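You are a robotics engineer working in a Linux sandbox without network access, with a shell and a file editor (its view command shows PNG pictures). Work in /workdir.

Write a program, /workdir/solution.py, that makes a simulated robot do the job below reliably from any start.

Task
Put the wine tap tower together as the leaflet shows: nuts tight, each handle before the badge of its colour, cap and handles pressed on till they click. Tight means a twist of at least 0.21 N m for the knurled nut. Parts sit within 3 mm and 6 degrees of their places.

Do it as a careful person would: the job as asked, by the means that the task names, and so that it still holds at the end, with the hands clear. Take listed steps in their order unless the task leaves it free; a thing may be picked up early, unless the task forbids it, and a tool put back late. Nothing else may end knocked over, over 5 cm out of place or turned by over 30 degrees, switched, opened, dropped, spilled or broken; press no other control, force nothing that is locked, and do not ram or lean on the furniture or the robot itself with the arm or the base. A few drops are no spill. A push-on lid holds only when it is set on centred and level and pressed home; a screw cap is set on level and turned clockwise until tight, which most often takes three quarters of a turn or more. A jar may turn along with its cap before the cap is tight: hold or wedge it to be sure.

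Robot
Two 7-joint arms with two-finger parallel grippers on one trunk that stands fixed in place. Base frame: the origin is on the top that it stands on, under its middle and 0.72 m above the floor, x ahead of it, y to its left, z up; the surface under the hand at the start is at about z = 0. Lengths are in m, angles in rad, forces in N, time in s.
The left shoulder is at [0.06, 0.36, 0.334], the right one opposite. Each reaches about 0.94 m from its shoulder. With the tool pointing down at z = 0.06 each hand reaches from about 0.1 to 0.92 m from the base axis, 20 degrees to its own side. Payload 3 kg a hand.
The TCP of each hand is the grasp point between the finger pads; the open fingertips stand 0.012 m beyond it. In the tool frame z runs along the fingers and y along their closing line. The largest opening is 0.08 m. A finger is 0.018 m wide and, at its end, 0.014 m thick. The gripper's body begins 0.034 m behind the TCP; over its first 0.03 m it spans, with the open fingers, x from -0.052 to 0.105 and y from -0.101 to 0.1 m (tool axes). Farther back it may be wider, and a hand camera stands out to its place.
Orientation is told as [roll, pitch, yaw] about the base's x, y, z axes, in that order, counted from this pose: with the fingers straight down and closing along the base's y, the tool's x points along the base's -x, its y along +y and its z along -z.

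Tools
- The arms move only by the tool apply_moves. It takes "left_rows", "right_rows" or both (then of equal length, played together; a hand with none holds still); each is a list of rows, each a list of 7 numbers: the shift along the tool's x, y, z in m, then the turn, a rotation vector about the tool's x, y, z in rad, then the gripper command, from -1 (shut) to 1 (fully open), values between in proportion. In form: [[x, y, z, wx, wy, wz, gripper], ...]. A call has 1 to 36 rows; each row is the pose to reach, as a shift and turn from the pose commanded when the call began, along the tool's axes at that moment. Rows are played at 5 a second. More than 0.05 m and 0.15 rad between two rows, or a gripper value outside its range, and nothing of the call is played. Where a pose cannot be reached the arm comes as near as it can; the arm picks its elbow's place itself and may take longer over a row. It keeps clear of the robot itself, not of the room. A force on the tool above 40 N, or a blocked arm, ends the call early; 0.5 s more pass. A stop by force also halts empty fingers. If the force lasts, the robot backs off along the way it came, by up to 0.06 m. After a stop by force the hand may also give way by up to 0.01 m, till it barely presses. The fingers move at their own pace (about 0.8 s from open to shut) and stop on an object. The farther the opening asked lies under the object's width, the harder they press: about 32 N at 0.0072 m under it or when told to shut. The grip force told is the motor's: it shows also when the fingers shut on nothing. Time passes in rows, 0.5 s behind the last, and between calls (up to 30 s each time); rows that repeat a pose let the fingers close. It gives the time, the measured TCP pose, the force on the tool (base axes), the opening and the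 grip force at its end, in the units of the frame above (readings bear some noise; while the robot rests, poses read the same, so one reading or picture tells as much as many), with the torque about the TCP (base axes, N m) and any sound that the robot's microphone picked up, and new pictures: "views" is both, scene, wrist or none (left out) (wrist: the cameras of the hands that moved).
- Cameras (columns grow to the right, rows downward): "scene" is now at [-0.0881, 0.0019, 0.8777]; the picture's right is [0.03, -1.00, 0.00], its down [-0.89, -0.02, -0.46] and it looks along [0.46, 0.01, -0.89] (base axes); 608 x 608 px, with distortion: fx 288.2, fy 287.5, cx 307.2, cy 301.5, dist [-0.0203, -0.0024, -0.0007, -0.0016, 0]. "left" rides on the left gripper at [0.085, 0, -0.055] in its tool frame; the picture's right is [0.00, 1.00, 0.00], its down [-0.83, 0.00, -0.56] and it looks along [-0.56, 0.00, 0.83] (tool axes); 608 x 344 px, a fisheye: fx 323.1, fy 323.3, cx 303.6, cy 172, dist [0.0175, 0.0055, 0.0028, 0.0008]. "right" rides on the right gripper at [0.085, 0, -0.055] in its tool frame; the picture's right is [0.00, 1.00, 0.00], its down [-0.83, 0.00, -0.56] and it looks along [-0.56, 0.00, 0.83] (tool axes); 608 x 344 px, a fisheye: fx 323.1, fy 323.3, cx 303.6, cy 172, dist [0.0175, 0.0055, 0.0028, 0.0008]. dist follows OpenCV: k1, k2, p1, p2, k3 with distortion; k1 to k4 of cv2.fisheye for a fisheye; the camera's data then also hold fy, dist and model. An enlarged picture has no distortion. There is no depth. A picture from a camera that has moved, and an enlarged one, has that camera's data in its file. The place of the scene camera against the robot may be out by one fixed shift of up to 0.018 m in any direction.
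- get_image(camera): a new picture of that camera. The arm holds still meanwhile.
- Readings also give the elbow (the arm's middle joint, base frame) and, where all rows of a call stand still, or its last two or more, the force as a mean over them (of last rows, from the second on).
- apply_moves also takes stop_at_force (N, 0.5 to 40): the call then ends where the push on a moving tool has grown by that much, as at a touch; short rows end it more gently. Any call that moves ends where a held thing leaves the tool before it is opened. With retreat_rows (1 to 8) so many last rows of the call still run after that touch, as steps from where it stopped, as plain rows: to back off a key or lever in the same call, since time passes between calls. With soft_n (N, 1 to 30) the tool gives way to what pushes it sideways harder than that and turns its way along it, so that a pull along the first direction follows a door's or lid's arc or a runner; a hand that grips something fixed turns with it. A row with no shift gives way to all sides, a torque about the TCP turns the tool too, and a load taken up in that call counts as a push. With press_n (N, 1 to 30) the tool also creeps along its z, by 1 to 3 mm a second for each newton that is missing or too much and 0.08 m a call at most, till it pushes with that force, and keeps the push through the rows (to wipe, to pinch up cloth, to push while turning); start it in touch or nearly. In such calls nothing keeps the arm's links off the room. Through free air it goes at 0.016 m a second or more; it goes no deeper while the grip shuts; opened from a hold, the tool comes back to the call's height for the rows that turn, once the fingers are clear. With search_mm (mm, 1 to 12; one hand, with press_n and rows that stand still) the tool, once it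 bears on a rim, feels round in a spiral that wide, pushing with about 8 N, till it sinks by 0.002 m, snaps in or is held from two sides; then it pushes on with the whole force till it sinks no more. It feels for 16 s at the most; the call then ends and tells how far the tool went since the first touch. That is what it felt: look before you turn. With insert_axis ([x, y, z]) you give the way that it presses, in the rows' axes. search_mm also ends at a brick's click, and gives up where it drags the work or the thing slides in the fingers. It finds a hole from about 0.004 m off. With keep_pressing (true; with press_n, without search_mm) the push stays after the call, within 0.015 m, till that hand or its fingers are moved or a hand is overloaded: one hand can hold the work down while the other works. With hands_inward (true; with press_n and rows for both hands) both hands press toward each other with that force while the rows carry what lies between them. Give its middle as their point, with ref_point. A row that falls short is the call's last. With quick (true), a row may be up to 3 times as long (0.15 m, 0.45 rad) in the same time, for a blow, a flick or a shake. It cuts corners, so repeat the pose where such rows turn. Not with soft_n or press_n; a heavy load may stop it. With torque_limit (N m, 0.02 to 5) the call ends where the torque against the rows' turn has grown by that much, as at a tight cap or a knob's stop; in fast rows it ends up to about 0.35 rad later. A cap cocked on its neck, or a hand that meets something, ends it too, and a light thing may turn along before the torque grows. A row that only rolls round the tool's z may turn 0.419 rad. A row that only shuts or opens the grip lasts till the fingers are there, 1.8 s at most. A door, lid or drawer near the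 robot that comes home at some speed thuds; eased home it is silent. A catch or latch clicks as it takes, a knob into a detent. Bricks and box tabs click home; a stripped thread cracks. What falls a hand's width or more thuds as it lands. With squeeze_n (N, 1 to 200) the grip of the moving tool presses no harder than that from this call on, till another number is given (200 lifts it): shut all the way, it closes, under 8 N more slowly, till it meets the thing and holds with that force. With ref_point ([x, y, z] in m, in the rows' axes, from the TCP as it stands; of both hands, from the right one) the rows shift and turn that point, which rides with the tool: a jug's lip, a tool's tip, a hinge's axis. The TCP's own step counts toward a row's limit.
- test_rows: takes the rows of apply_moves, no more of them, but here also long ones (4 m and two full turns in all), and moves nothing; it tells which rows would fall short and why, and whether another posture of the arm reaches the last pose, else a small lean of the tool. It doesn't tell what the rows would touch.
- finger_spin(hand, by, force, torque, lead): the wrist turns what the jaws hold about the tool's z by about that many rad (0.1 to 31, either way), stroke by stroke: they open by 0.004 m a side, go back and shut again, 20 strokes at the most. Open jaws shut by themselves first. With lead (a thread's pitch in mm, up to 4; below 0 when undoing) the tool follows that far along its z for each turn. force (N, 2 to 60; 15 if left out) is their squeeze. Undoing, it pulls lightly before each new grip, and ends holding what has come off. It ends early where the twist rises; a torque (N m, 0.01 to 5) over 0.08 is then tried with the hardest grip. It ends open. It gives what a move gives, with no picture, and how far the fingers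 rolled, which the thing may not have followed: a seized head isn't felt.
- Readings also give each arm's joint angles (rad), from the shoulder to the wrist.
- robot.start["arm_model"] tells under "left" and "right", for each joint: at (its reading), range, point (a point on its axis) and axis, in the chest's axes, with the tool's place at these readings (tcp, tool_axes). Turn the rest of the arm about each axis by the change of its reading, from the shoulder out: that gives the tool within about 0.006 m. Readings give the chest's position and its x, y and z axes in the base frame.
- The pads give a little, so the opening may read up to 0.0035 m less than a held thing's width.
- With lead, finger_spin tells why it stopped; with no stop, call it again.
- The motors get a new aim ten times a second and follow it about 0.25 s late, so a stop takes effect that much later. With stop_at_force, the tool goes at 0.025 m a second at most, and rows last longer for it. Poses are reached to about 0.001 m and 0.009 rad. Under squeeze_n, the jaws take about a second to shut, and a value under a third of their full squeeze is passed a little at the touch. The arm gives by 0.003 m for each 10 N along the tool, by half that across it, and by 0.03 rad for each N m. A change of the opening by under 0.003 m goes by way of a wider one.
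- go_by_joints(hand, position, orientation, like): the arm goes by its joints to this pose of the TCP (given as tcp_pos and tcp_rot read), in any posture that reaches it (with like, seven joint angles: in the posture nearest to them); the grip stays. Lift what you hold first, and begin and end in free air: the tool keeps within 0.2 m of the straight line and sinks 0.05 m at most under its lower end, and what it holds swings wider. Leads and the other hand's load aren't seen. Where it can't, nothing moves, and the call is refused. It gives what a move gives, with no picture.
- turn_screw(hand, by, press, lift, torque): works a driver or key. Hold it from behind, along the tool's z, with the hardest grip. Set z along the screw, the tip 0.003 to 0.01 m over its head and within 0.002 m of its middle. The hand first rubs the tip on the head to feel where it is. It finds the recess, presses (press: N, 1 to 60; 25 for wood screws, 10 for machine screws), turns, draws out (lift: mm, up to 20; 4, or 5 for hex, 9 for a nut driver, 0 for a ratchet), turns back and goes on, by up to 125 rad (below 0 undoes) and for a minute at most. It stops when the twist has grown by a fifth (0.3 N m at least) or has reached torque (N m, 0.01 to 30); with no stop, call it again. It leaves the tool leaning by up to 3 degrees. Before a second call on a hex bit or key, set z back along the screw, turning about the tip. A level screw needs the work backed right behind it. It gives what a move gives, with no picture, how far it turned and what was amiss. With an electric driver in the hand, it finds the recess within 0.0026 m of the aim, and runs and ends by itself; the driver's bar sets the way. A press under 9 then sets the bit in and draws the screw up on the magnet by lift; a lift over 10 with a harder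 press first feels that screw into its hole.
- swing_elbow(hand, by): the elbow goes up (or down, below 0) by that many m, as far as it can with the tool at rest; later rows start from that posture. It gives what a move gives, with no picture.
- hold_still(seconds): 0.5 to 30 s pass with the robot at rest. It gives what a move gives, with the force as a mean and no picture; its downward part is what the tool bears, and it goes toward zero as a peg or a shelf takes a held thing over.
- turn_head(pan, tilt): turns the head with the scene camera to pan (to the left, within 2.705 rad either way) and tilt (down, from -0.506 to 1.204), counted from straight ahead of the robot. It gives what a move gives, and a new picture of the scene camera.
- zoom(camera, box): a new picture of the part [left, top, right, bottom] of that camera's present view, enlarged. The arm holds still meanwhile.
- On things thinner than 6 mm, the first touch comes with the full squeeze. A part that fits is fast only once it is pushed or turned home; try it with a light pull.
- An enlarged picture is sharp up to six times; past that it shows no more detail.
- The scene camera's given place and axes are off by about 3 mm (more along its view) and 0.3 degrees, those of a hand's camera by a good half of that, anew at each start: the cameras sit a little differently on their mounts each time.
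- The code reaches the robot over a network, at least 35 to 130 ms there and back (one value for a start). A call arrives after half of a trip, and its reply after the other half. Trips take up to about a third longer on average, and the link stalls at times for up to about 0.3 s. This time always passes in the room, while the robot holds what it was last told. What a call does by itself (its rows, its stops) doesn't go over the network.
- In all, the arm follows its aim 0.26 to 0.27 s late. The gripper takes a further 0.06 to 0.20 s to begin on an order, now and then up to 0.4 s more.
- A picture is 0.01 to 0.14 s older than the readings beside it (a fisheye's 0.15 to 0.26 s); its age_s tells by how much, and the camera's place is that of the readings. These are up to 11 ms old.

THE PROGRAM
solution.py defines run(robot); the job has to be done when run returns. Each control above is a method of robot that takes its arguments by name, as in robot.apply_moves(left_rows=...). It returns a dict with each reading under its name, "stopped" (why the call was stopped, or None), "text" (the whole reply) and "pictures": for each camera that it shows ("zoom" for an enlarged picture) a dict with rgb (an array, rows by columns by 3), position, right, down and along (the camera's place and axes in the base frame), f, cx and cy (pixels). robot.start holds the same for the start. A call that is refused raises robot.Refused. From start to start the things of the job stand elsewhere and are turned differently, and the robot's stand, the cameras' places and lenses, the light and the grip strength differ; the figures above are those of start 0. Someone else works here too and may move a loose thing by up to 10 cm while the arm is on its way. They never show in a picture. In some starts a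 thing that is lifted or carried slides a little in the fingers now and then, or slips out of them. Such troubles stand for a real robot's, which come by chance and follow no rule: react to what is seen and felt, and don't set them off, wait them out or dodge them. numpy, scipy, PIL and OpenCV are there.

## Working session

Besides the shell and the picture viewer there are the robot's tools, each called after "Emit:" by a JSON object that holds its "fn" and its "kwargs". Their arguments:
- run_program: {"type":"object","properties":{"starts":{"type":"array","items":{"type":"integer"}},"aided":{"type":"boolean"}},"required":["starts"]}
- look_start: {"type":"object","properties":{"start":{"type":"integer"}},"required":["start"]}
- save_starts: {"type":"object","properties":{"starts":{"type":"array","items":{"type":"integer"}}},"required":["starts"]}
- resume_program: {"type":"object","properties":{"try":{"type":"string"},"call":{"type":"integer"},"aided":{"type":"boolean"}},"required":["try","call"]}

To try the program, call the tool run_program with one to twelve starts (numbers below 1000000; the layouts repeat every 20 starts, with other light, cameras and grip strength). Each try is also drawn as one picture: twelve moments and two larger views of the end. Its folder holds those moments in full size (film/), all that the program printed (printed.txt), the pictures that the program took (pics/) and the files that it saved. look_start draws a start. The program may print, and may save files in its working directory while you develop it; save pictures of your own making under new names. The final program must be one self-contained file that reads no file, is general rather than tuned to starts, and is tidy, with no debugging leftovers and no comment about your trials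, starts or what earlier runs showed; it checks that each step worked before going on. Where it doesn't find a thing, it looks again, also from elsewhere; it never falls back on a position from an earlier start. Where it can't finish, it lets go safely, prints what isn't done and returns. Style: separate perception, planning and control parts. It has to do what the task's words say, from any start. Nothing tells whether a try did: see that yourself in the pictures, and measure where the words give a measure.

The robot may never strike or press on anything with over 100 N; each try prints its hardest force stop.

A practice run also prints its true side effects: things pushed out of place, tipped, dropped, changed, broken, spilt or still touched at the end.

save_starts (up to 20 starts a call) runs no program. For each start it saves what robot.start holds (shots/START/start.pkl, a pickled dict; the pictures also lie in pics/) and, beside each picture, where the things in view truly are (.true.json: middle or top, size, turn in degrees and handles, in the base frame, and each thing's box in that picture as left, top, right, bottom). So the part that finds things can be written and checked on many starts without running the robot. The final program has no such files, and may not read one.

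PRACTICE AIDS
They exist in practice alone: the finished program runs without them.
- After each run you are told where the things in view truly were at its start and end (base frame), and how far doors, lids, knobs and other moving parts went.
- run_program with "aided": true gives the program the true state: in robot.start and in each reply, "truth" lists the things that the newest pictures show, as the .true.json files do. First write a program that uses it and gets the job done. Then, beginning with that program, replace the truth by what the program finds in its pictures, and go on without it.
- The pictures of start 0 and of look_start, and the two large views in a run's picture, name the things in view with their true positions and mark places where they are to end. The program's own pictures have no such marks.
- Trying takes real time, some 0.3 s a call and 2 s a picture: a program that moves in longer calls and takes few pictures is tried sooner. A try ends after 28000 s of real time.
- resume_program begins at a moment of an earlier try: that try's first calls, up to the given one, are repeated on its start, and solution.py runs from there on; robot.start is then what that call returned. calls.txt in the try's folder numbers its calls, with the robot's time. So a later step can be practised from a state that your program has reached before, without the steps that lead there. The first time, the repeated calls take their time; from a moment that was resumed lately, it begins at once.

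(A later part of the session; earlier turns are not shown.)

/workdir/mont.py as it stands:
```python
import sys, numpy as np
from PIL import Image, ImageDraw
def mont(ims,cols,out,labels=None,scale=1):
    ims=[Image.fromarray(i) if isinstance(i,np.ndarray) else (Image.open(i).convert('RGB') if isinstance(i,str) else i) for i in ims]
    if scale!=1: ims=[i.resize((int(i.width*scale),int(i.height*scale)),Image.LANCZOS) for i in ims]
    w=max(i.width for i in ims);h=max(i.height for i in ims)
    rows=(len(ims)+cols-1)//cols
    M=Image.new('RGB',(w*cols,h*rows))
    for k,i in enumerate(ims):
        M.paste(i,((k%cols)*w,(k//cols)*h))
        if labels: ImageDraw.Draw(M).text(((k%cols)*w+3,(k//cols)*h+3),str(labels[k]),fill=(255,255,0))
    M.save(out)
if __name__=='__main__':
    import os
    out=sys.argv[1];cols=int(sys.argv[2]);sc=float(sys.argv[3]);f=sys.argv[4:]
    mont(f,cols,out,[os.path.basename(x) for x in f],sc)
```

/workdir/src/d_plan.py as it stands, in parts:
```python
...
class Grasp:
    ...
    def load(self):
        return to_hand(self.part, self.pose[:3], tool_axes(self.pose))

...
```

```bash
cd /workdir && ls runs | tail -20; for s in 8 14 15 16; do echo == $s; ls runs/029_start$s | grep -v -E 'again|inhand|mounted' | tr '\n' ' '; echo; done; cat dev/kv.py dev/dry.py
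```

```text
027_start0
028_start0
028_start1
028_start13
028_start2
028_start5
028_start7
029_start1
029_start11
029_start12
029_start14
029_start15
029_start16
029_start19
029_start3
029_start4
029_start6
029_start8
029_start9
030_start1
== 8
calls.txt d0064_survey.jpg d0072_survey.jpg d0349_survey.jpg d0411_survey.jpg d0753_survey.jpg d0816_survey.jpg d0831_survey.jpg film film.png k0064_survey.pkl k0072_survey.pkl k0349_survey.pkl k0349_surveyF.pkl k0411_survey.pkl k0411_surveyF.pkl k0753_survey.pkl k0753_surveyF.pkl k0816_survey.pkl k0816_surveyF.pkl k0831_survey.pkl k0831_surveyF.pkl pics printed.txt solution.py 
== 14
calls.txt d0064_survey.jpg d0072_survey.jpg d0179_survey.jpg d0633_survey.jpg d0641_survey.jpg d0648_survey.jpg d0654_survey.jpg d0660_survey.jpg d0666_survey.jpg d0673_survey.jpg d0680_survey.jpg d0687_survey.jpg d0694_survey.jpg d0701_survey.jpg d0708_survey.jpg d0717_survey.jpg film film.png k0064_survey.pkl k0072_survey.pkl k0179_survey.pkl k0179_surveyF.pkl k0633_survey.pkl k0633_surveyF.pkl k0641_survey.pkl k0641_surveyF.pkl k0648_survey.pkl k0648_surveyF.pkl k0654_survey.pkl k0654_surveyF.pkl k0660_survey.pkl k0660_surveyF.pkl k0666_survey.pkl k0666_surveyF.pkl k0673_survey.pkl k0673_surveyF.pkl k0680_survey.pkl k0680_surveyF.pkl k0687_survey.pkl k0687_surveyF.pkl k0694_survey.pkl k0694_surveyF.pkl k0701_survey.pkl k0701_surveyF.pkl k0708_survey.pkl k0708_surveyF.pkl k0717_survey.pkl k0717_surveyF.pkl pics printed.txt solution.py 
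== 15
calls.txt d0064_survey.jpg d0071_survey.jpg d0077_survey.jpg d0083_survey.jpg d0108_survey.jpg d0123_survey.jpg d0130_survey.jpg d0136_survey.jpg d0142_survey.jpg d0149_survey.jpg d0156_survey.jpg d0163_survey.jpg d0170_survey.jpg d0177_survey.jpg d0184_survey.jpg d0191_survey.jpg d0200_survey.jpg d0215_survey.jpg d0222_survey.jpg d0228_survey.jpg d0234_survey.jpg d0241_survey.jpg d0248_survey.jpg d0255_survey.jpg d0262_survey.jpg d0269_survey.jpg d0276_survey.jpg d0283_survey.jpg d0292_survey.jpg d0307_survey.jpg d0314_survey.jpg d0320_survey.jpg d0326_survey.jpg d0333_survey.jpg d0340_survey.jpg d0347_survey.jpg film film.png k0064_survey.pkl k0071_survey.pkl k0077_survey.pkl k0083_survey.pkl k0108_survey.pkl k0108_surveyF.pkl k0123_survey.pkl k0123_surveyF.pkl k0130_survey.pkl k0130_surveyF.pkl k0136_survey.pkl k0136_surveyF.pkl k0142_survey.pkl k0142_surveyF.pkl k0149_survey.pkl k0149_surveyF.pkl k0156_survey.pkl k0156_surveyF.pkl k0163_survey.pkl k0163_surveyF.pkl k0170_survey.pkl k0170_surveyF.pkl k0177_survey.pkl k0177_surveyF.pkl k0184_survey.pkl k0184_surveyF.pkl k0191_survey.pkl k0191_surveyF.pkl k0200_survey.pkl k0200_surveyF.pkl k0215_survey.pkl k0215_surveyF.pkl k0222_survey.pkl k0222_surveyF.pkl k0228_survey.pkl k0228_surveyF.pkl k0234_survey.pkl k0234_surveyF.pkl k0241_survey.pkl k0241_surveyF.pkl k0248_survey.pkl k0248_surveyF.pkl k0255_survey.pkl k0255_surveyF.pkl k0262_survey.pkl k0262_surveyF.pkl k0269_survey.pkl k0269_surveyF.pkl k0276_survey.pkl k0276_surveyF.pkl k0283_survey.pkl k0283_surveyF.pkl k0292_survey.pkl k0292_surveyF.pkl k0307_survey.pkl k0307_surveyF.pkl k0314_survey.pkl k0314_surveyF.pkl k0320_survey.pkl k0320_surveyF.pkl k0326_survey.pkl k0326_surveyF.pkl k0333_survey.pkl k0333_surveyF.pkl k0340_survey.pkl k0340_surveyF.pkl k0347_survey.pkl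 k0347_surveyF.pkl pics printed.txt solution.py 
== 16
calls.txt d0064_survey.jpg d0072_survey.jpg d0102_survey.jpg d0138_survey.jpg d0679_survey.jpg d0695_survey.jpg d0701_survey.jpg film film.png k0064_survey.pkl k0072_survey.pkl k0102_survey.pkl k0102_surveyF.pkl k0138_survey.pkl k0138_surveyF.pkl k0679_survey.pkl k0679_surveyF.pkl k0695_survey.pkl k0695_surveyF.pkl k0701_survey.pkl k0701_surveyF.pkl pics printed.txt solution.py 
import sys,pickle,glob,time
sys.path.insert(0,'/workdir')
exec(''.join(open(f).read() for f in sorted(glob.glob('/workdir/src/[a-e]_*.py'))))
from mont import mont
np.set_printoptions(precision=4,suppress=True,linewidth=200)
BYNAME={k.name:k for k in (*KINDS,TAP,COLUMN)}
NOSCREEN=[]
def unflat(x):
    if isinstance(x,tuple) and x and isinstance(x[0],str):
        if x[0]=='B': return Body(BYNAME[x[1]],x[2],x[3],x[4],x[5])
        if x[0]=='V':
            _,png,f,c,eye,axes,pos,ax,w=x
            v=View(dict(rgb=cv2.imdecode(png,1),f=f,cx=c[0],cy=c[1],position=eye,right=axes[:,0],down=axes[:,1],along=axes[:,2]),np.zeros(6),[behind_fingers(pos,ax,w)])
            v.hand=(pos,ax,w); return v
    if isinstance(x,list): return [unflat(y) for y in x]
    return x
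def kl(f): return [unflat(x) for x in pickle.load(open(f,'rb'))]
def ld(d,n,err=np.zeros(6)):
    p=pickle.load(open(f'{d}/{n}.pkl','rb')); v=View(p,err,NOSCREEN); v.st=p['st']; return v
def draw(v,bodies,im=None,label=True):
    im=v.rgb.copy() if im is None else im
    for b in bodies:
        if b is None: continue
        pts,n=v.outline(b)
        for u in v.pixel(pts): cv2.circle(im,tuple(int(round(x*8)) for x in u),6,(0,255,255),-1,cv2.LINE_AA,3)
        u=v.pixel(b.middle)
        if label: cv2.putText(im,f'{b.kind.name[:6]} {b.score:.2f}',(int(u[0])-25,int(u[1])-18),0,0.45,(255,60,255),1,cv2.LINE_AA)
    return im
def sheet(ims,cols,out='/tmp/m.png',scale=1):
    ims=[cv2.resize(i,None,fx=scale,fy=scale,interpolation=cv2.INTER_AREA) if scale!=1 else i for i in ims]
    h,w=max(i.shape[0] for i in ims),max(i.shape[1] for i in ims)
    S=np.zeros((h*math.ceil(len(ims)/cols),w*cols,3),np.uint8)
    for k,i in enumerate(ims): S[k//cols*h:k//cols*h+i.shape[0],k%cols*w:k%cols*w+i.shape[1]]=i
    cv2.imwrite(out,S[...,::-1])
def mm(v): return np.round(np.asarray(v)*1000,1).tolist()
DIRS=sorted(glob.glob('/workdir/runs/020_*'))
"""offline: plan all steps on a layout with true positions"""
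import sys,pickle,glob,time,json
exec(''.join(open(f).read() for f in sorted(glob.glob('/workdir/src/[a-f]_*.py'))))
np.set_printoptions(precision=2,suppress=True,linewidth=220)
class Fake:
    class Refused(Exception): pass
    def __init__(s,n): s.start=pickle.load(open(f'/workdir/shots/{n}/start.pkl','rb')); s.t=0; s.legs=0; s.q={h:np.array(s.start[h+'_joint angles']) for h in('left','right')}
    def go_by_joints(s,hand,position,orientation,like):
        s.t+=1+1.5*np.abs(like-s.q[hand]).max(); s.legs+=1; s.q[hand]=np.array(like)
        return {'stopped':None,hand+'_tcp_pos':position,hand+'_tcp_rot':orientation,hand+'_joint angles':like}
def kind_of(n):
    for k,v in (('lever',LEVER),('washer',WASHER),('nut',NUT)):
        if k in n: return v
    return HANDLES[n.split()[0]] if 'handle' in n else None
def setup(n):
    rb=Fake(n); job=Job(rb)
    tr=json.load(open(glob.glob(f'/workdir/shots/{n}/pics/*scene.true.json')[0])); tr=tr if isinstance(tr,list) else tr['things']
    job.tower=Tower([Body(TAP,np.array([0.334,y,0.204])) for y in (0.182,0.094,0.006,-0.082)],Body(COLUMN,np.array([0.434,0.05,0.232])),list(COLOURS))
    job.world.set_tower(job.tower)
    for t in tr:
        k=kind_of(t['name'])
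        if k:
            b=Body(k,np.array(t['centre'])-UP*k.shape.height/2,sunk=k.sunk,score=1)
            if t.get('tilt',0)>10:
                peg=np.array([0.264,min((0.292,0.344,0.396,0.448),key=lambda y:abs(y-b.foot[1])),b.foot[2]]); h=unit(b.foot-peg); a=math.radians(t['tilt'])
                b=tilted(b,h*math.sin(a)+UP*math.cos(a))
            job.world.loose.append(b)
    job.world.loose.append(Body(CAP,np.array([0.402,-0.25,0.009]),sunk=CAP.sunk,score=1))
    job.world.add_holders(job.tower)
    for a in job.arms.values(): job.rest(a); a.link.readings[a.name+'_width']=0.03; a.opening=0.03
    return rb,job
def dry_mount(job,rb,seat,verbose=True):
    t=time.time(); t0,l0=rb.t,rb.legs
    g=job.choose(seat); tc=time.time()-t; arm=job.use(g.hand); arm.opening=opening_for(seat.kind); arm.link.readings[arm.name+'_width']=seat.kind.grip_width
    st=arm.reach.stances([g.above,g.pose],job.world.obstacles())[0]
    job.go(arm,g.above,g.pose); q=arm.stance.joints; job.world.loose.remove(g.part); arm.load=g.load
    room=room_at([g.pose],opening_for(seat.kind),job.world.obstacles())
    assert job.reach_any(arm,seat_stances(arm.load,seat,arm.reach,job.world.obstacles(arm.name),arm.pose[3])[:4])
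    if verbose: print(f'{seat.kind.name:13s} {g.hand:5s}',np.round(g.pose[:2],3),g.pose[3:],f'cost {g.cost:.2f} strain {st.strain:.2f} room {room*1000:.0f}',q,'seat',arm.pose[3:],f'legs {rb.legs-l0} T {rb.t-t0:.0f} cpu {tc:.1f} {time.time()-t:.1f}')
    arm.load=None; b=seat.body; job.world.mounted.append(b); 
    up=arm.reach.stance_like(shifted(arm.pose,0.03*UP),arm.stance); arm.go_by_joints(up)
    return b
if __name__=='__main__':
  for n in map(int,sys.argv[1:]):
    rb,job=setup(n); print('layout',n,len(job.world.loose),len(job.world.obstacles().data))
    job.mount=lambda seat:dry_mount(job,rb,seat)
    def tighten(nut):
        arm=job.active; f,s=stroke_range(nut.tip-0.006*UP,opening_for(NUT)+0.002,arm.reach,job.world.obstacles(without=nut))
        job.go(arm,*(np.array([*(nut.tip+r*UP),y,0.]) for r,y in((0.04,f),(0,f),(0,f-s)))); print('     stroke %.1f %.1f'%(f,s),arm.stance.joints)
    job.tighten=tighten
    for name,fit in job.steps():
        try: fit()
        except Trouble as e: print(name,e); break
```

```bash
cd /workdir && python3 mont.py /tmp/m.png 2 1 runs/029_start8/d0753_survey.jpg runs/029_start14/d0633_survey.jpg runs/029_start15/d0108_survey.jpg runs/029_start16/d0679_survey.jpg; python3 -c "
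from PIL import Image; print(Image.open('/tmp/m.png').size)"; grep -n -i -E 'slipped|left the tool|heard: .*thud' runs/029_start*/printed.txt runs/028_start*/printed.txt | cut -c1-200
```

```text
(1216, 1216)
runs/029_start14/printed.txt:52:[ 169  297.3]    > heard: thud
runs/029_start14/printed.txt:53:  the nut slipped out of the fingers
runs/029_start15/printed.txt:34:[  97  199.9]    > stopped (right hand): the held thing left the tool; the commanded pose is now the measured one
runs/029_start15/printed.txt:35:  the cap slipped out of the fingers
runs/029_start16/printed.txt:25:[  90  164.9]    > stopped in row 8 (right hand): the held thing left the tool; the commanded pose is now the measured one
runs/029_start16/printed.txt:26:  the cap slipped out of the fingers
runs/029_start16/printed.txt:166:[ 657 1162.4]    > heard: thud
runs/029_start16/printed.txt:167:[ 657 1162.4]    > stopped (left hand): the held thing left the tool; the commanded pose is now the measured one
runs/029_start16/printed.txt:168:  the nut slipped out of the fingers
runs/029_start8/printed.txt:86:[ 326  621.6]    > heard: thud
runs/029_start8/printed.txt:87:[ 326  621.6]    > stopped (left hand): the held thing left the tool; the commanded pose is now the measured one
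runs/029_start8/printed.txt:88:  the washer slipped out of the fingers
runs/029_start8/printed.txt:175:  the yellow handle slipped out of the fingers
runs/029_start8/printed.txt:194:[ 806 1639.5]    > heard: thud
runs/029_start8/printed.txt:195:[ 806 1639.5]    > stopped (right hand): the held thing left the tool; the commanded pose is now the measured one
runs/029_start8/printed.txt:196:  the pink handle slipped out of the fingers
```

View /tmp/m.png

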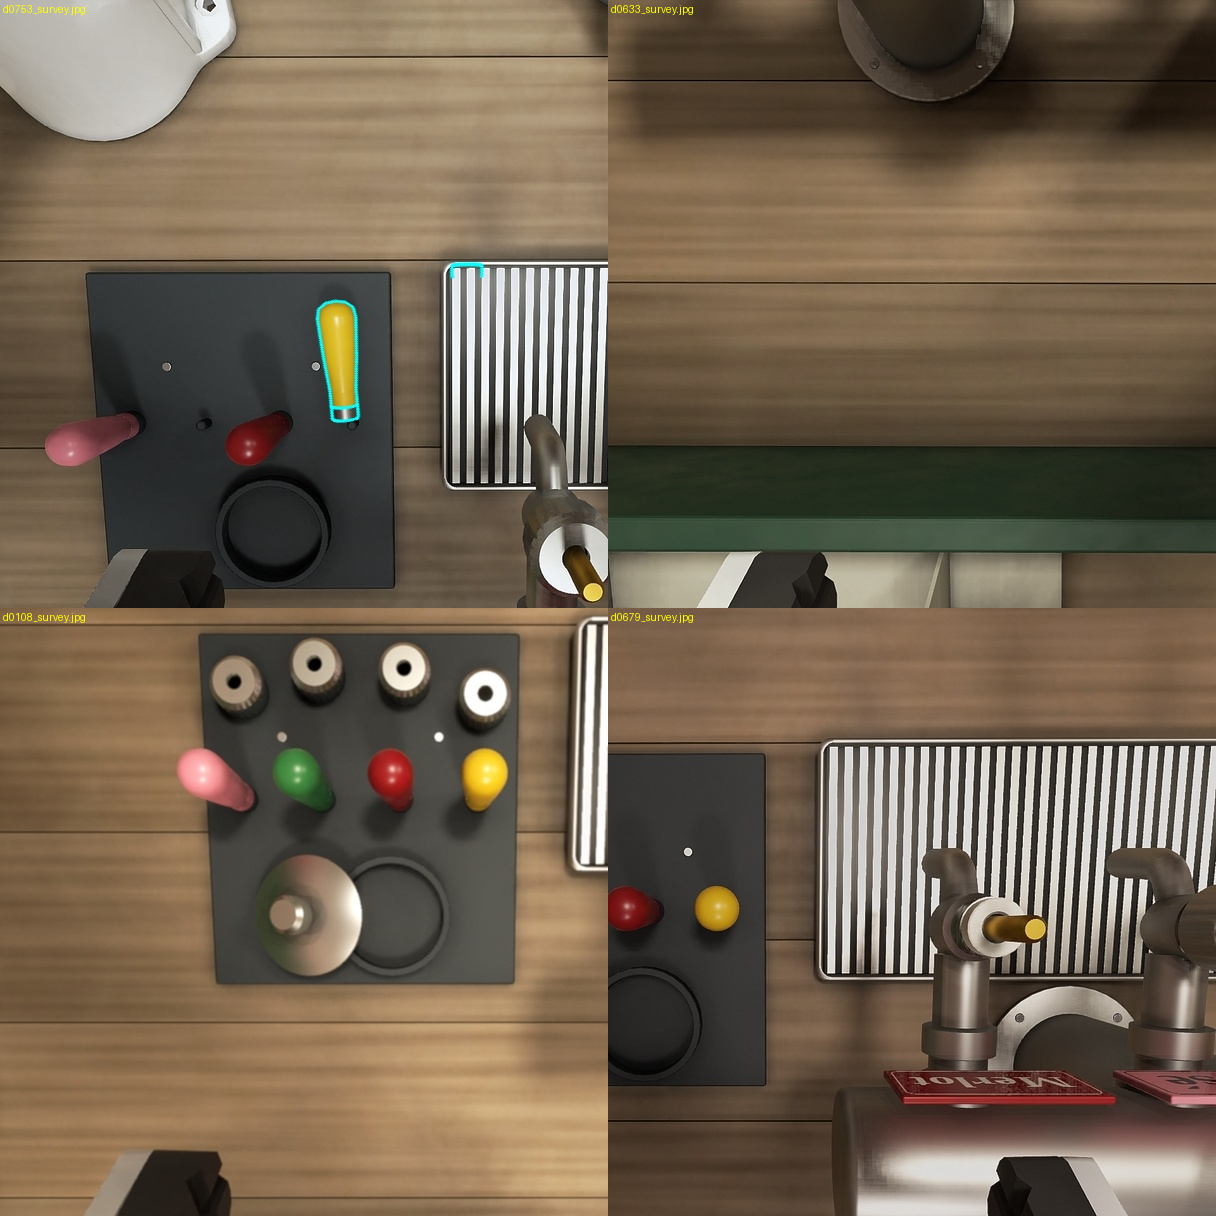

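```bash
cd /workdir && python3 mont.py /tmp/m.png 2 1 runs/029_start8/d0816_survey.jpg runs/029_start14/d0179_survey.jpg runs/029_start16/d0695_survey.jpg runs/029_start16/d0701_survey.jpg; sed -n 170,215p runs/029_start8/printed.txt | cut -c1-170; echo; sed -n 45,75p runs/029_start14/printed.txt | cut -c1-170
```

```text
[ 724 1481.7]   press 12 {} foot [334.5, 183.3, 221.5] F [1.2, -2.1, 11.5]
[ 728 1486.4]   mounted green handle [334.0, 182.6, 261.7] tilt 0.2 sc 0.82 | err [0.0, -0.4, 0.7] ttilt 0 d [-0.2, 0.5, 0.7]
done: the handle of tap 1
[ 728 1486.4] choose right yellow handle [ 0.324 -0.193  0.075  1.     0.1  ] cost 1.14 2.8s
[ 733 1495.9]   again yellow handle [324.0, -192.9, 49.6] tilt 0.0 sc 0.90 | err [0.0, -0.9, 1.6] ttilt 0 moved [0.1, -0.2, 1.5]
  the yellow handle slipped out of the fingers
  the yellow handle is not in its place
[ 753 1524.1] survey [249.9, -199.3, 89.7] 37.9s
[ 753 1524.1]       red handle [323.9, -244.6, 47.7] tilt 0.0 sc 1.00 | err [-0.1, -0.6, -0.3] ttilt 0
[ 753 1524.1]       pink handle [323.7, -348.3, 49.3] tilt 0.0 sc 0.97 | err [-0.3, -0.3, 1.3] ttilt 0
[ 753 1524.1]       yellow handle [278.9, -199.2, 20.5] tilt 86.6 sc 0.95 | err [-1.1, -0.2, 1.5] ttilt 86
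[ 753 1524.1]       washer [218.7, -113.3, 11.4] tilt 89.2 sc 0.89 | err [-116.3, -31.3, -196.6] ttilt 0
[ 753 1524.1] choose left yellow handle [ 0.253 -0.201  0.025  0.053 -0.3  ] cost 2.84 2.0s
[ 761 1565.5]   again yellow handle [278.7, -198.8, 20.2] tilt 86.1 sc 0.91 | err [-1.3, 0.2, 1.2] ttilt 86 moved [-0.2, 0.5, -0.3]
[ 779 1591.3]   inhand yellow handle [333.0, 93.6, 310.6] tilt 0.2 sc 0.66 | err [-0.0, -0.4, 0.6] ttilt 1 d [-0.4, 0.4, -0.2]
[ 781 1594.8]   feel False tcp [336.3, 91.1, 314.6] foot [334.0, 94.0, 248.3] F [0.1, -0.3, -0.8] w 0.0244
[ 782 1596.7]   feel True tcp [336.9, 91.5, 306.0] foot [334.0, 93.8, 239.7] F [0.3, -0.1, 0.5] w 0.0244
[ 783 1602.6]    > heard: snap
[ 783 1602.6]   press 4 {'search_mm': 3} foot [333.9, 94.3, 222.1] F [0.7, -0.4, 1.0]
[ 784 1604.0]   press 12 {} foot [334.2, 94.1, 222.0] F [-1.1, 0.6, 14.0]
[ 788 1608.4]   mounted yellow handle [334.9, 93.4, 262.4] tilt 0.2 sc 0.77 | err [0.9, -0.6, 1.4] ttilt 0 d [0.5, -0.4, 1.4]
done: the handle of tap 2
[ 788 1608.4] choose right pink handle [ 0.325 -0.348  0.076  0.     0.4  ] cost 1.25 4.4s
[ 795 1623.0]   again pink handle [324.0, -347.9, 49.9] tilt 0.0 sc 0.94 | err [-0.0, 0.1, 1.9] ttilt 0 moved [0.2, 0.4, 0.6]
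[ 806 1639.5]    > heard: thud
[ 806 1639.5]    > stopped (right hand): the held thing left the tool; the commanded pose is now the measured one
  the pink handle slipped out of the fingers
  the pink handle is not in its place
[ 816 1652.8] survey [373.1, -137.9, 299.3] 45.3s
[ 816 1652.8]       red handle [323.9, -244.7, 49.1] tilt 0.0 sc 1.02 | err [-0.1, -0.7, 1.1] ttilt 0
[ 831 1722.4] survey [370.7, -317.1, 20.6] 39.0s
[ 831 1722.4]       red handle [323.8, -244.8, 48.0] tilt 0.0 sc 1.04 | err [-0.2, -0.8, -0.0] ttilt 0
[ 831 1722.4]       pink handle [364.2, -324.9, 20.5] tilt 86.7 sc 0.91 | err [0.2, -0.9, 1.5] ttilt 86
  no hand can bring a pink handle to its place
  no hand can bring a pink handle to its place
  no hand can bring a pink handle to its place
  no hand can bring a pink handle to its place
  no hand can bring a pink handle to its place
  no hand can bring a pink handle to its place
  no hand can bring a pink handle to its place
stopped: the pink handle could not be put on
not done: the handle of tap 3, the handle of tap 4
[ 832 1754.6] END cpu 571




[ 145  255.2]   inhand washer [333.2, 183.2, 272.4] tilt 0.1 sc 0.71 | err [0.2, 0.2, 0.4] ttilt 3 d [-0.2, 0.6, -1.0]
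[ 147  258.4]   feel False tcp [333.0, 181.6, 263.2] foot [332.4, 183.2, 246.1] F [-0.4, 0.4, -0.2] w 0.0188
[ 149  263.8]   feel True tcp [335.6, 180.6, 221.5] foot [335.0, 182.1, 204.4] F [0.9, -0.1, -0.9] w 0.0188
[ 153  267.4]   mounted washer [334.4, 182.1, 208.0] tilt 0.1 sc 0.79 | err [-0.6, 0.1, -0.0] ttilt 0 d [0.8, -0.2, -0.0]
done: the washer of tap 1
[ 153  267.4] choose left nut [ 0.244 -0.295  0.03  -0.2    0.1  ] cost 2.19 8.0s
[ 160  284.3]   again nut [243.4, -295.5, 18.9] tilt 0.0 sc 0.78 | err [-0.6, 0.5, -0.1] ttilt 0 moved [-0.3, -0.5, 0.5]
[ 169  297.3]    > heard: thud
  the nut slipped out of the fingers
  the nut is not in its place
[ 179  313.5] survey [243.9, -295.2, 237.1] 34.5s
[ 179  313.5]       pink handle [323.4, -347.0, 47.3] tilt 0.0 sc 1.03 | err [-0.6, 1.0, -0.7] ttilt 0
[ 179  313.5]       yellow handle [323.3, -191.2, 47.8] tilt 0.0 sc 1.01 | err [-0.7, 0.8, -0.2] ttilt 0
[ 179  313.5]       nut [270.9, -344.3, 18.0] tilt 0.0 sc 1.00 | err [-0.1, 0.7, -1.0] ttilt 0
[ 179  313.5]       red handle [323.5, -243.1, 47.9] tilt 0.0 sc 0.99 | err [-0.5, 0.9, -0.1] ttilt 0
[ 179  313.5]       nut [257.5, -242.1, 19.1] tilt 0.0 sc 0.93 | err [-0.5, 0.9, 0.1] ttilt 0
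[ 179  313.5]       nut [277.4, -192.9, 19.0] tilt 0.0 sc 0.92 | err [-0.6, 1.1, -0.0] ttilt 0
[ 179  313.5]       green handle [323.5, -295.4, 47.3] tilt 0.0 sc 0.84 | err [-0.5, 0.6, -0.7] ttilt 0
[ 179  313.5] choose left nut [ 0.257 -0.242  0.031  0.2   -0.2  ] cost 2.32 5.7s
[ 186  353.2]   again nut [258.3, -242.2, 18.1] tilt 0.0 sc 0.83 | err [0.3, 0.8, -0.9] ttilt 0 moved [0.8, -0.1, -1.0]
[ 200  371.6]   inhand nut [333.4, 183.5, 278.6] tilt 0.2 sc 0.61 | err [0.4, 1.5, -0.4] ttilt 3 d [-0.1, 0.7, -1.5]
[ 203  375.5]   feel False tcp [333.8, 182.0, 270.9] foot [333.7, 182.8, 245.8] F [0.0, -0.2, -1.3] w 0.0303
[ 206  381.5]   feel True tcp [333.9, 182.3, 227.8] foot [333.8, 183.1, 202.7] F [-0.5, 0.1, 1.0] w 0.0303
[ 210  385.1]   mounted nut [334.1, 182.8, 211.4] tilt 0.5 sc 0.69 | err [0.1, 0.8, -0.6] ttilt 0 d [0.5, 0.5, -0.6]
[ 210  385.1]   strokes [1.18 2.9 ]
[ 246  453.6]   roll 1.65 True lim 0.11 total 19.1 T -0.01 [(0.206, -41.0)]
[ 253  463.3]   roll 0.14 True lim 0.32 total 19.2 T -0.05 [(0.206, -46.0)]
[ 257  468.8]   roll 0.15 True lim 0.32 total 19.3 T -0.15 [(0.206, -46.0)]
[ 261  472.3]   mounted nut [333.7, 182.5, 206.1] tilt 0.3 sc 0.74 | err [-0.3, 0.5, 0.1] ttilt 0 d [0.2, 0.2, 0.1]
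done: the nut of tap 1
[ 261  472.3] choose left lever [0.343 0.396 0.057 0.    0.3  ] cost 1.11 6.0s
```

View /tmp/m.png

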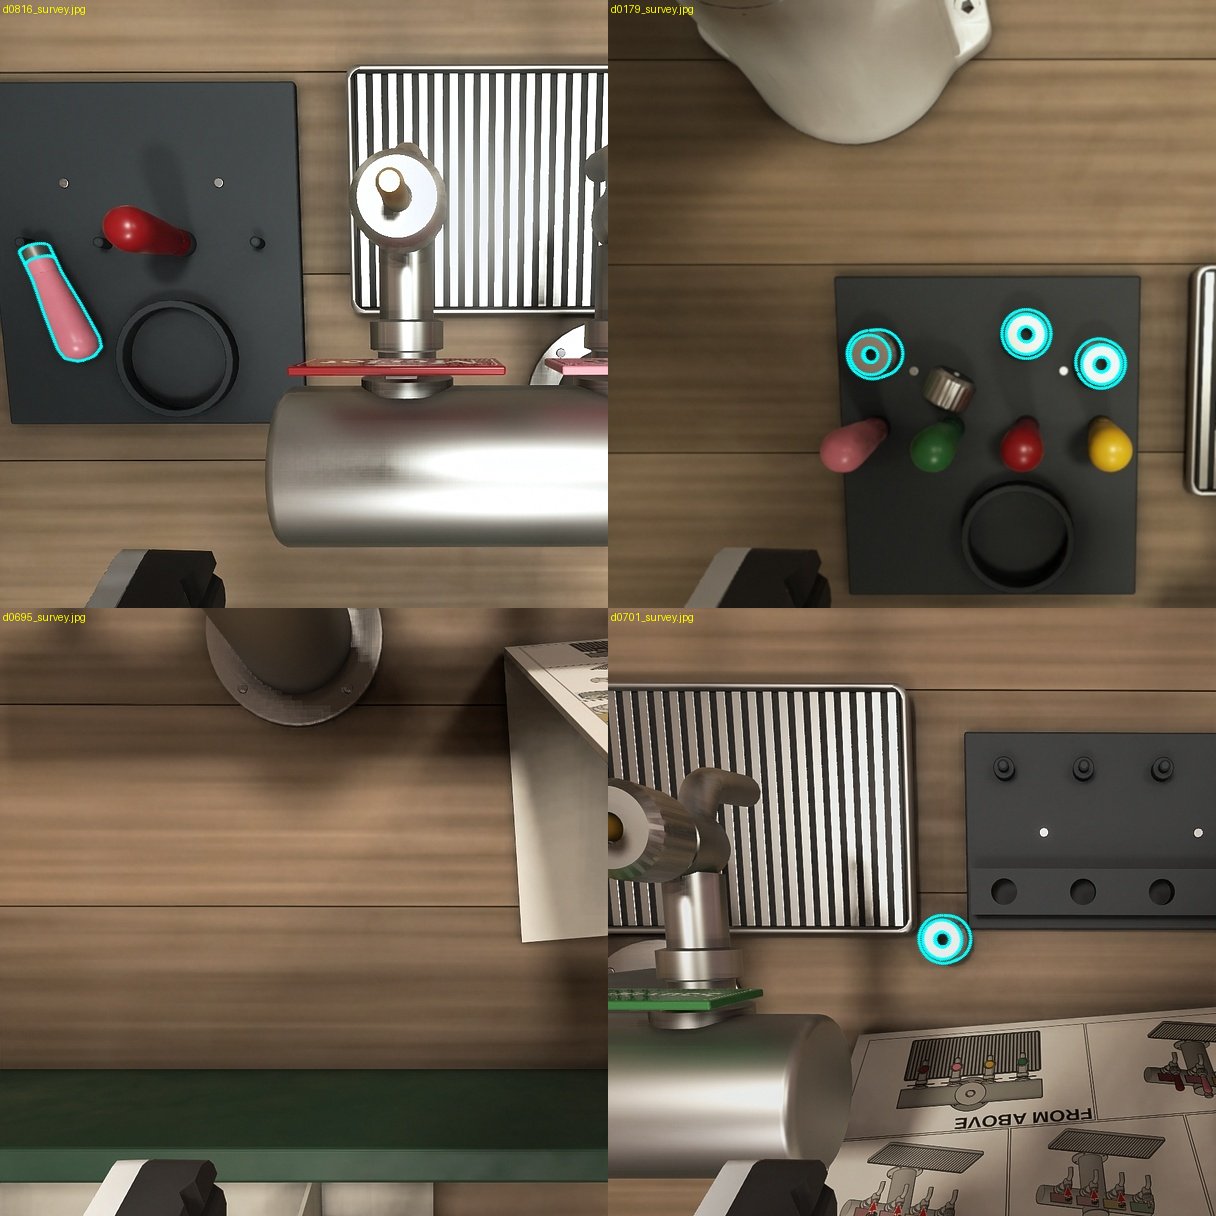

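```bash
cd /workdir && head -3 runs/029_start8/calls.txt | cut -c1-200; for p in "8 318 328" "8 735 746" "8 797 808" "14 162 171" "15 88 99" "16 84 92" "16 648 659"; do set -- $p; echo "== $1"; awk -v a=$2 -v b=$3 '$1+0>=a && $1+0<=b' runs/029_start$1/calls.txt | cut -c1-150; done; sed -n 84,112p runs/029_start8/printed.txt | cut -c1-150
```

```text
1 1.6 s go_by_joints
2 4.3 s go_by_joints
3 5.5 s turn_head
== 8
318 607.0 s zoom
319 609.2 s apply_moves
320 610.0 s apply_moves
321 612.5 s apply_moves
322 613.3 s apply_moves
323 614.6 s apply_moves
324 616.8 s apply_moves
325 619.2 s go_by_joints
326 621.6 s go_by_joints
327 623.8 s hold_still
328 625.0 s apply_moves
== 8
735 1498.2 s apply_moves
736 1499.1 s apply_moves
737 1501.7 s apply_moves
738 1502.6 s apply_moves
739 1503.5 s apply_moves
740 1504.3 s apply_moves
741 1505.6 s apply_moves
742 1507.8 s apply_moves
743 1510.1 s go_by_joints
744 1511.3 s apply_moves
745 1515.0 s hold_still
746 1516.2 s go_by_joints
== 8
797 1627.3 s apply_moves
798 1628.2 s apply_moves
799 1629.0 s apply_moves
800 1629.8 s apply_moves
801 1630.7 s apply_moves
802 1631.6 s apply_moves
803 1632.8 s apply_moves
804 1635.1 s apply_moves
805 1637.4 s go_by_joints
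806 1639.5 s go_by_joints
807 1641.7 s hold_still
808 1642.9 s apply_moves
== 14
162 288.5 s apply_moves
163 289.3 s apply_moves
164 290.1 s apply_moves
165 290.8 s apply_moves
166 291.6 s apply_moves
167 292.8 s apply_moves
168 295.0 s apply_moves
169 297.3 s go_by_joints
170 298.5 s apply_moves
171 302.1 s hold_still
== 15
88 188.2 s go_by_joints
89 188.3 s test_rows
90 189.4 s apply_moves
91 189.5 s zoom
92 190.9 s apply_moves
93 193.3 s apply_moves
94 194.6 s apply_moves
95 196.9 s apply_moves
96 198.8 s go_by_joints
97 199.9 s go_by_joints
98 202.0 s hold_still
99 203.2 s apply_moves
== 16
84 156.2 s apply_moves
85 158.8 s apply_moves
86 159.6 s apply_moves
87 160.5 s apply_moves
88 161.3 s apply_moves
89 162.5 s apply_moves
90 164.9 s apply_moves
91 167.0 s hold_still
92 168.2 s apply_moves
== 16
648 1147.4 s apply_moves
649 1147.5 s zoom
650 1149.2 s apply_moves
651 1151.7 s apply_moves
652 1152.5 s apply_moves
653 1153.5 s apply_moves
654 1155.8 s apply_moves
655 1158.3 s go_by_joints
656 1159.7 s go_by_joints
657 1162.4 s go_by_joints
658 1164.5 s hold_still
659 1165.7 s apply_moves
[ 311  588.5] choose left washer [0.302 0.394 0.026 0.    0.5  ] cost 1.42 7.1s
[ 318  606.9]   again washer [300.3, 392.6, 13.4] tilt 0.0 sc 0.97 | err [0.3, -0.4, 1.4] ttilt 0 moved [-0.3, -1.2, -1.2]
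[ 326  621.6]    > heard: thud
[ 326  621.6]    > stopped (left hand): the held thing left the tool; the commanded pose is now the measured one
  the washer slipped out of the fingers
[ 331  629.8]   mounted washer [333.8, 94.6, 206.7] tilt 0.2 sc 0.53 | err [-0.2, -88.4, -1.3] ttilt 0 d [-0.6, 0.8, -1.3]
[ 336  635.9]   mounted washer [333.7, 93.8, 204.7] tilt 0.1 sc 0.62 | err [-0.3, -89.2, -3.3] ttilt 0 d [-0.7, -0.0, -3.3]
[ 339  640.1]   mounted washer [333.8, 93.1, 205.7] tilt 0.0 sc 0.52 | err [-0.2, -89.9, -2.3] ttilt 0 d [-0.6, -0.7, -2.3]
[ 342  645.3]   mounted washer [333.7, 94.5, 204.9] tilt 0.1 sc 0.50 | err [-0.3, -88.5, -3.1] ttilt 0 d [-0.7, 0.6, -3.1]
  the washer is not in its place
[ 349  653.7] survey [340.1, 109.1, 274.2] 35.4s
[ 349  653.7]       washer [263.9, 293.5, 20.6] tilt 0.0 sc 1.05 | err [-0.1, 1.5, 0.6] ttilt 0
[ 349  653.7] choose left washer [0.306 0.439 0.027 0.    0.4  ] cost 1.35 4.3s
[ 355  690.6]   again washer [304.2, 438.0, 13.3] tilt 0.0 sc 0.97 | err [0.2, 0.0, 1.3] ttilt 0 moved [-1.2, -1.3, -1.7]
[ 363  705.0]   inhand washer [333.4, 93.6, 275.4] tilt 0.2 sc 0.61 | err [-0.6, 0.6, 1.4] ttilt 0 d [-0.2, 0.3, 0.2]
[ 364  707.3]   feel False tcp [334.8, 92.3, 263.0] foot [334.0, 93.5, 247.9] F [1.0, 0.3, 0.0] w 0.0192
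[ 365  712.0]   feel True tcp [335.7, 93.0, 220.8] foot [334.9, 94.3, 205.7] F [0.1, 0.8, 0.6] w 0.0192
[ 369  715.7]   mounted washer [334.8, 94.4, 209.7] tilt 0.0 sc 0.71 | err [-0.2, 0.4, 1.7] ttilt 0 d [0.4, 0.5, 1.7]
done: the washer of tap 2
[ 369  715.7] choose left washer [0.265 0.294 0.033 0.4   0.7  ] cost 1.75 3.7s
[ 375  728.0]   again washer [264.2, 291.6, 21.4] tilt 0.0 sc 0.96 | err [0.2, -0.4, 1.4] ttilt 0 moved [0.2, -1.9, 0.9]
[ 384  745.2]   inhand washer [335.5, 6.6, 271.5] tilt 0.2 sc 0.78 | err [0.5, 0.6, 0.5] ttilt 1 d [0.7, 0.5, -1.8]
[ 386  748.3]   feel False tcp [333.0, 4.7, 264.8] foot [334.7, 5.0, 247.1] F [-0.5, 0.2, 0.8] w 0.0188
[ 388  753.7]   feel True tcp [333.0, 5.4, 222.8] foot [334.7, 5.7, 205.1] F [-0.8, 0.0, 0.6] w 0.0188
[ 392  757.6]   mounted washer [335.0, 6.0, 211.3] tilt 0.0 sc 0.84 | err [1.0, -0.0, 3.3] ttilt 0 d [0.8, 0.1, 3.3]
[ 395  764.4]   mounted washer [333.6, 5.6, 209.3] tilt 0.1 sc 0.78 | err [-0.4, -0.4, 1.3] ttilt 0 d [-0.6, -0.2, 1.3]
done: the washer of tap 3
[ 411  908.4] survey [362.6, 322.1, 12.0] 36.1s
[ 411  908.4]       washer [347.1, 309.8, 27.7] tilt 0.0 sc 1.07 | err [1.1, 1.8, 1.7] ttilt 0
```

```bash
cd /workdir && python3 - <<'E'
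import json,glob
tr=json.load(open(glob.glob('shots/3/pics/*scene.true.json')[0])); tr=tr if isinstance(tr,list) else tr['things']
for t in tr:
    if not any(k in t['name'] for k in('lever','washer','nut','handle')) or t['name'] in('nut','washer'): print(t)
print([t for t in tr if 'handle' in t['name']][0])
import pickle
s=pickle.load(open('shots/3/start.pkl','rb')); print(s['arm_model']['left']['range'])
E
ls dev; cat dev/e17.py | head -40
```

```text
{'name': 'green handle', 'centre': [0.324, -0.296, 0.048], 'size': [0.026, 0.026, 0.08], 'yaw': -90.0, 'tilt': 0, 'foot_top_z': [0.008, 0.088], 'box': [387, 301, 400, 316]}
[[-2.86234, 2.86234], [-1.72788, 1.72788], [-2.86234, 2.86234], [0.10472, 3.03687], [-2.86234, 2.86234], [-0.57596, 3.12414], [-3.64774, 2.07694]]
ag.py
base.py
build.sh
dry.py
e1.py
e10.py
e11.py
e12.py
e13.py
e14.py
e15.py
e16.py
e17.py
e2.py
e3.py
e4.py
e5.py
e6.py
e7.py
e8.py
e9.py
hook.py
ih.py
ih2.py
ih3.py
ih4.py
kin.py
kv.py
mk.sh
pv.py
ring.py
sub.py
ws.py

np.set_printoptions(precision=3, suppress=True, linewidth=200)
def run(robot):
    job=Job(robot); L=job.arms['left']; R=job.arms['right']
    job.world.set_tower(Tower([Body(TAP,np.array([0.334,y,0.204])) for y in (0.182,0.094,0.006,-0.082)],Body(COLUMN,np.array([0.434,0.05,0.232])),list(COLOURS)))
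    job.rest(R); job.rest(L); L.set_fingers(0.039)
    def go(p,j):
        s=L.reach.stance_like(np.array(p),Stance(None,np.array(j)))
        try: r=job.link.call("go_by_joints", hand='left', position=s.pose[:3].tolist(), orientation=Rotation.from_matrix(tool_axes(s.pose) @ L.DOWNWARD).as_euler("xyz").tolist(), like=s.joints.tolist())
        except Trouble as e: print(e); return
        print(np.array(p),s.joints,'->',L.pose,L.stance.joints,r['stopped'],L.reading('contact_force'),[l for l in r['text'].splitlines() if not l.startswith(('left_','right_','chest','head','clock'))])
    j=[0.59,1.03,0.83,1.54,-0.87,0.96,1.7]
    go([0.283,-0.296,0.33,0,0],j)
    go([0.283,-0.296,0.066,0,0],j)
    go([0.248,-0.296,0.066,0,0],j)
    robot.hold_still(seconds=1); job.link.call('hold_still',seconds=1); print(L.pose)
    robot.get_image(camera='scene')
    go([0.248,-0.296,0.066,0,0],j)
    go([0.248,-0.296,0.17,0,0],j)
    go([0.248,-0.296,0.066,0,0],j)
    go([0.248,-0.27,0.066,0,0],j)
    go([0.248,-0.296,0.066,0,0],j)
    go([0.248,-0.296,0.1,0,0],j)
    go([0.248,-0.296,0.066,0,0],j)
```

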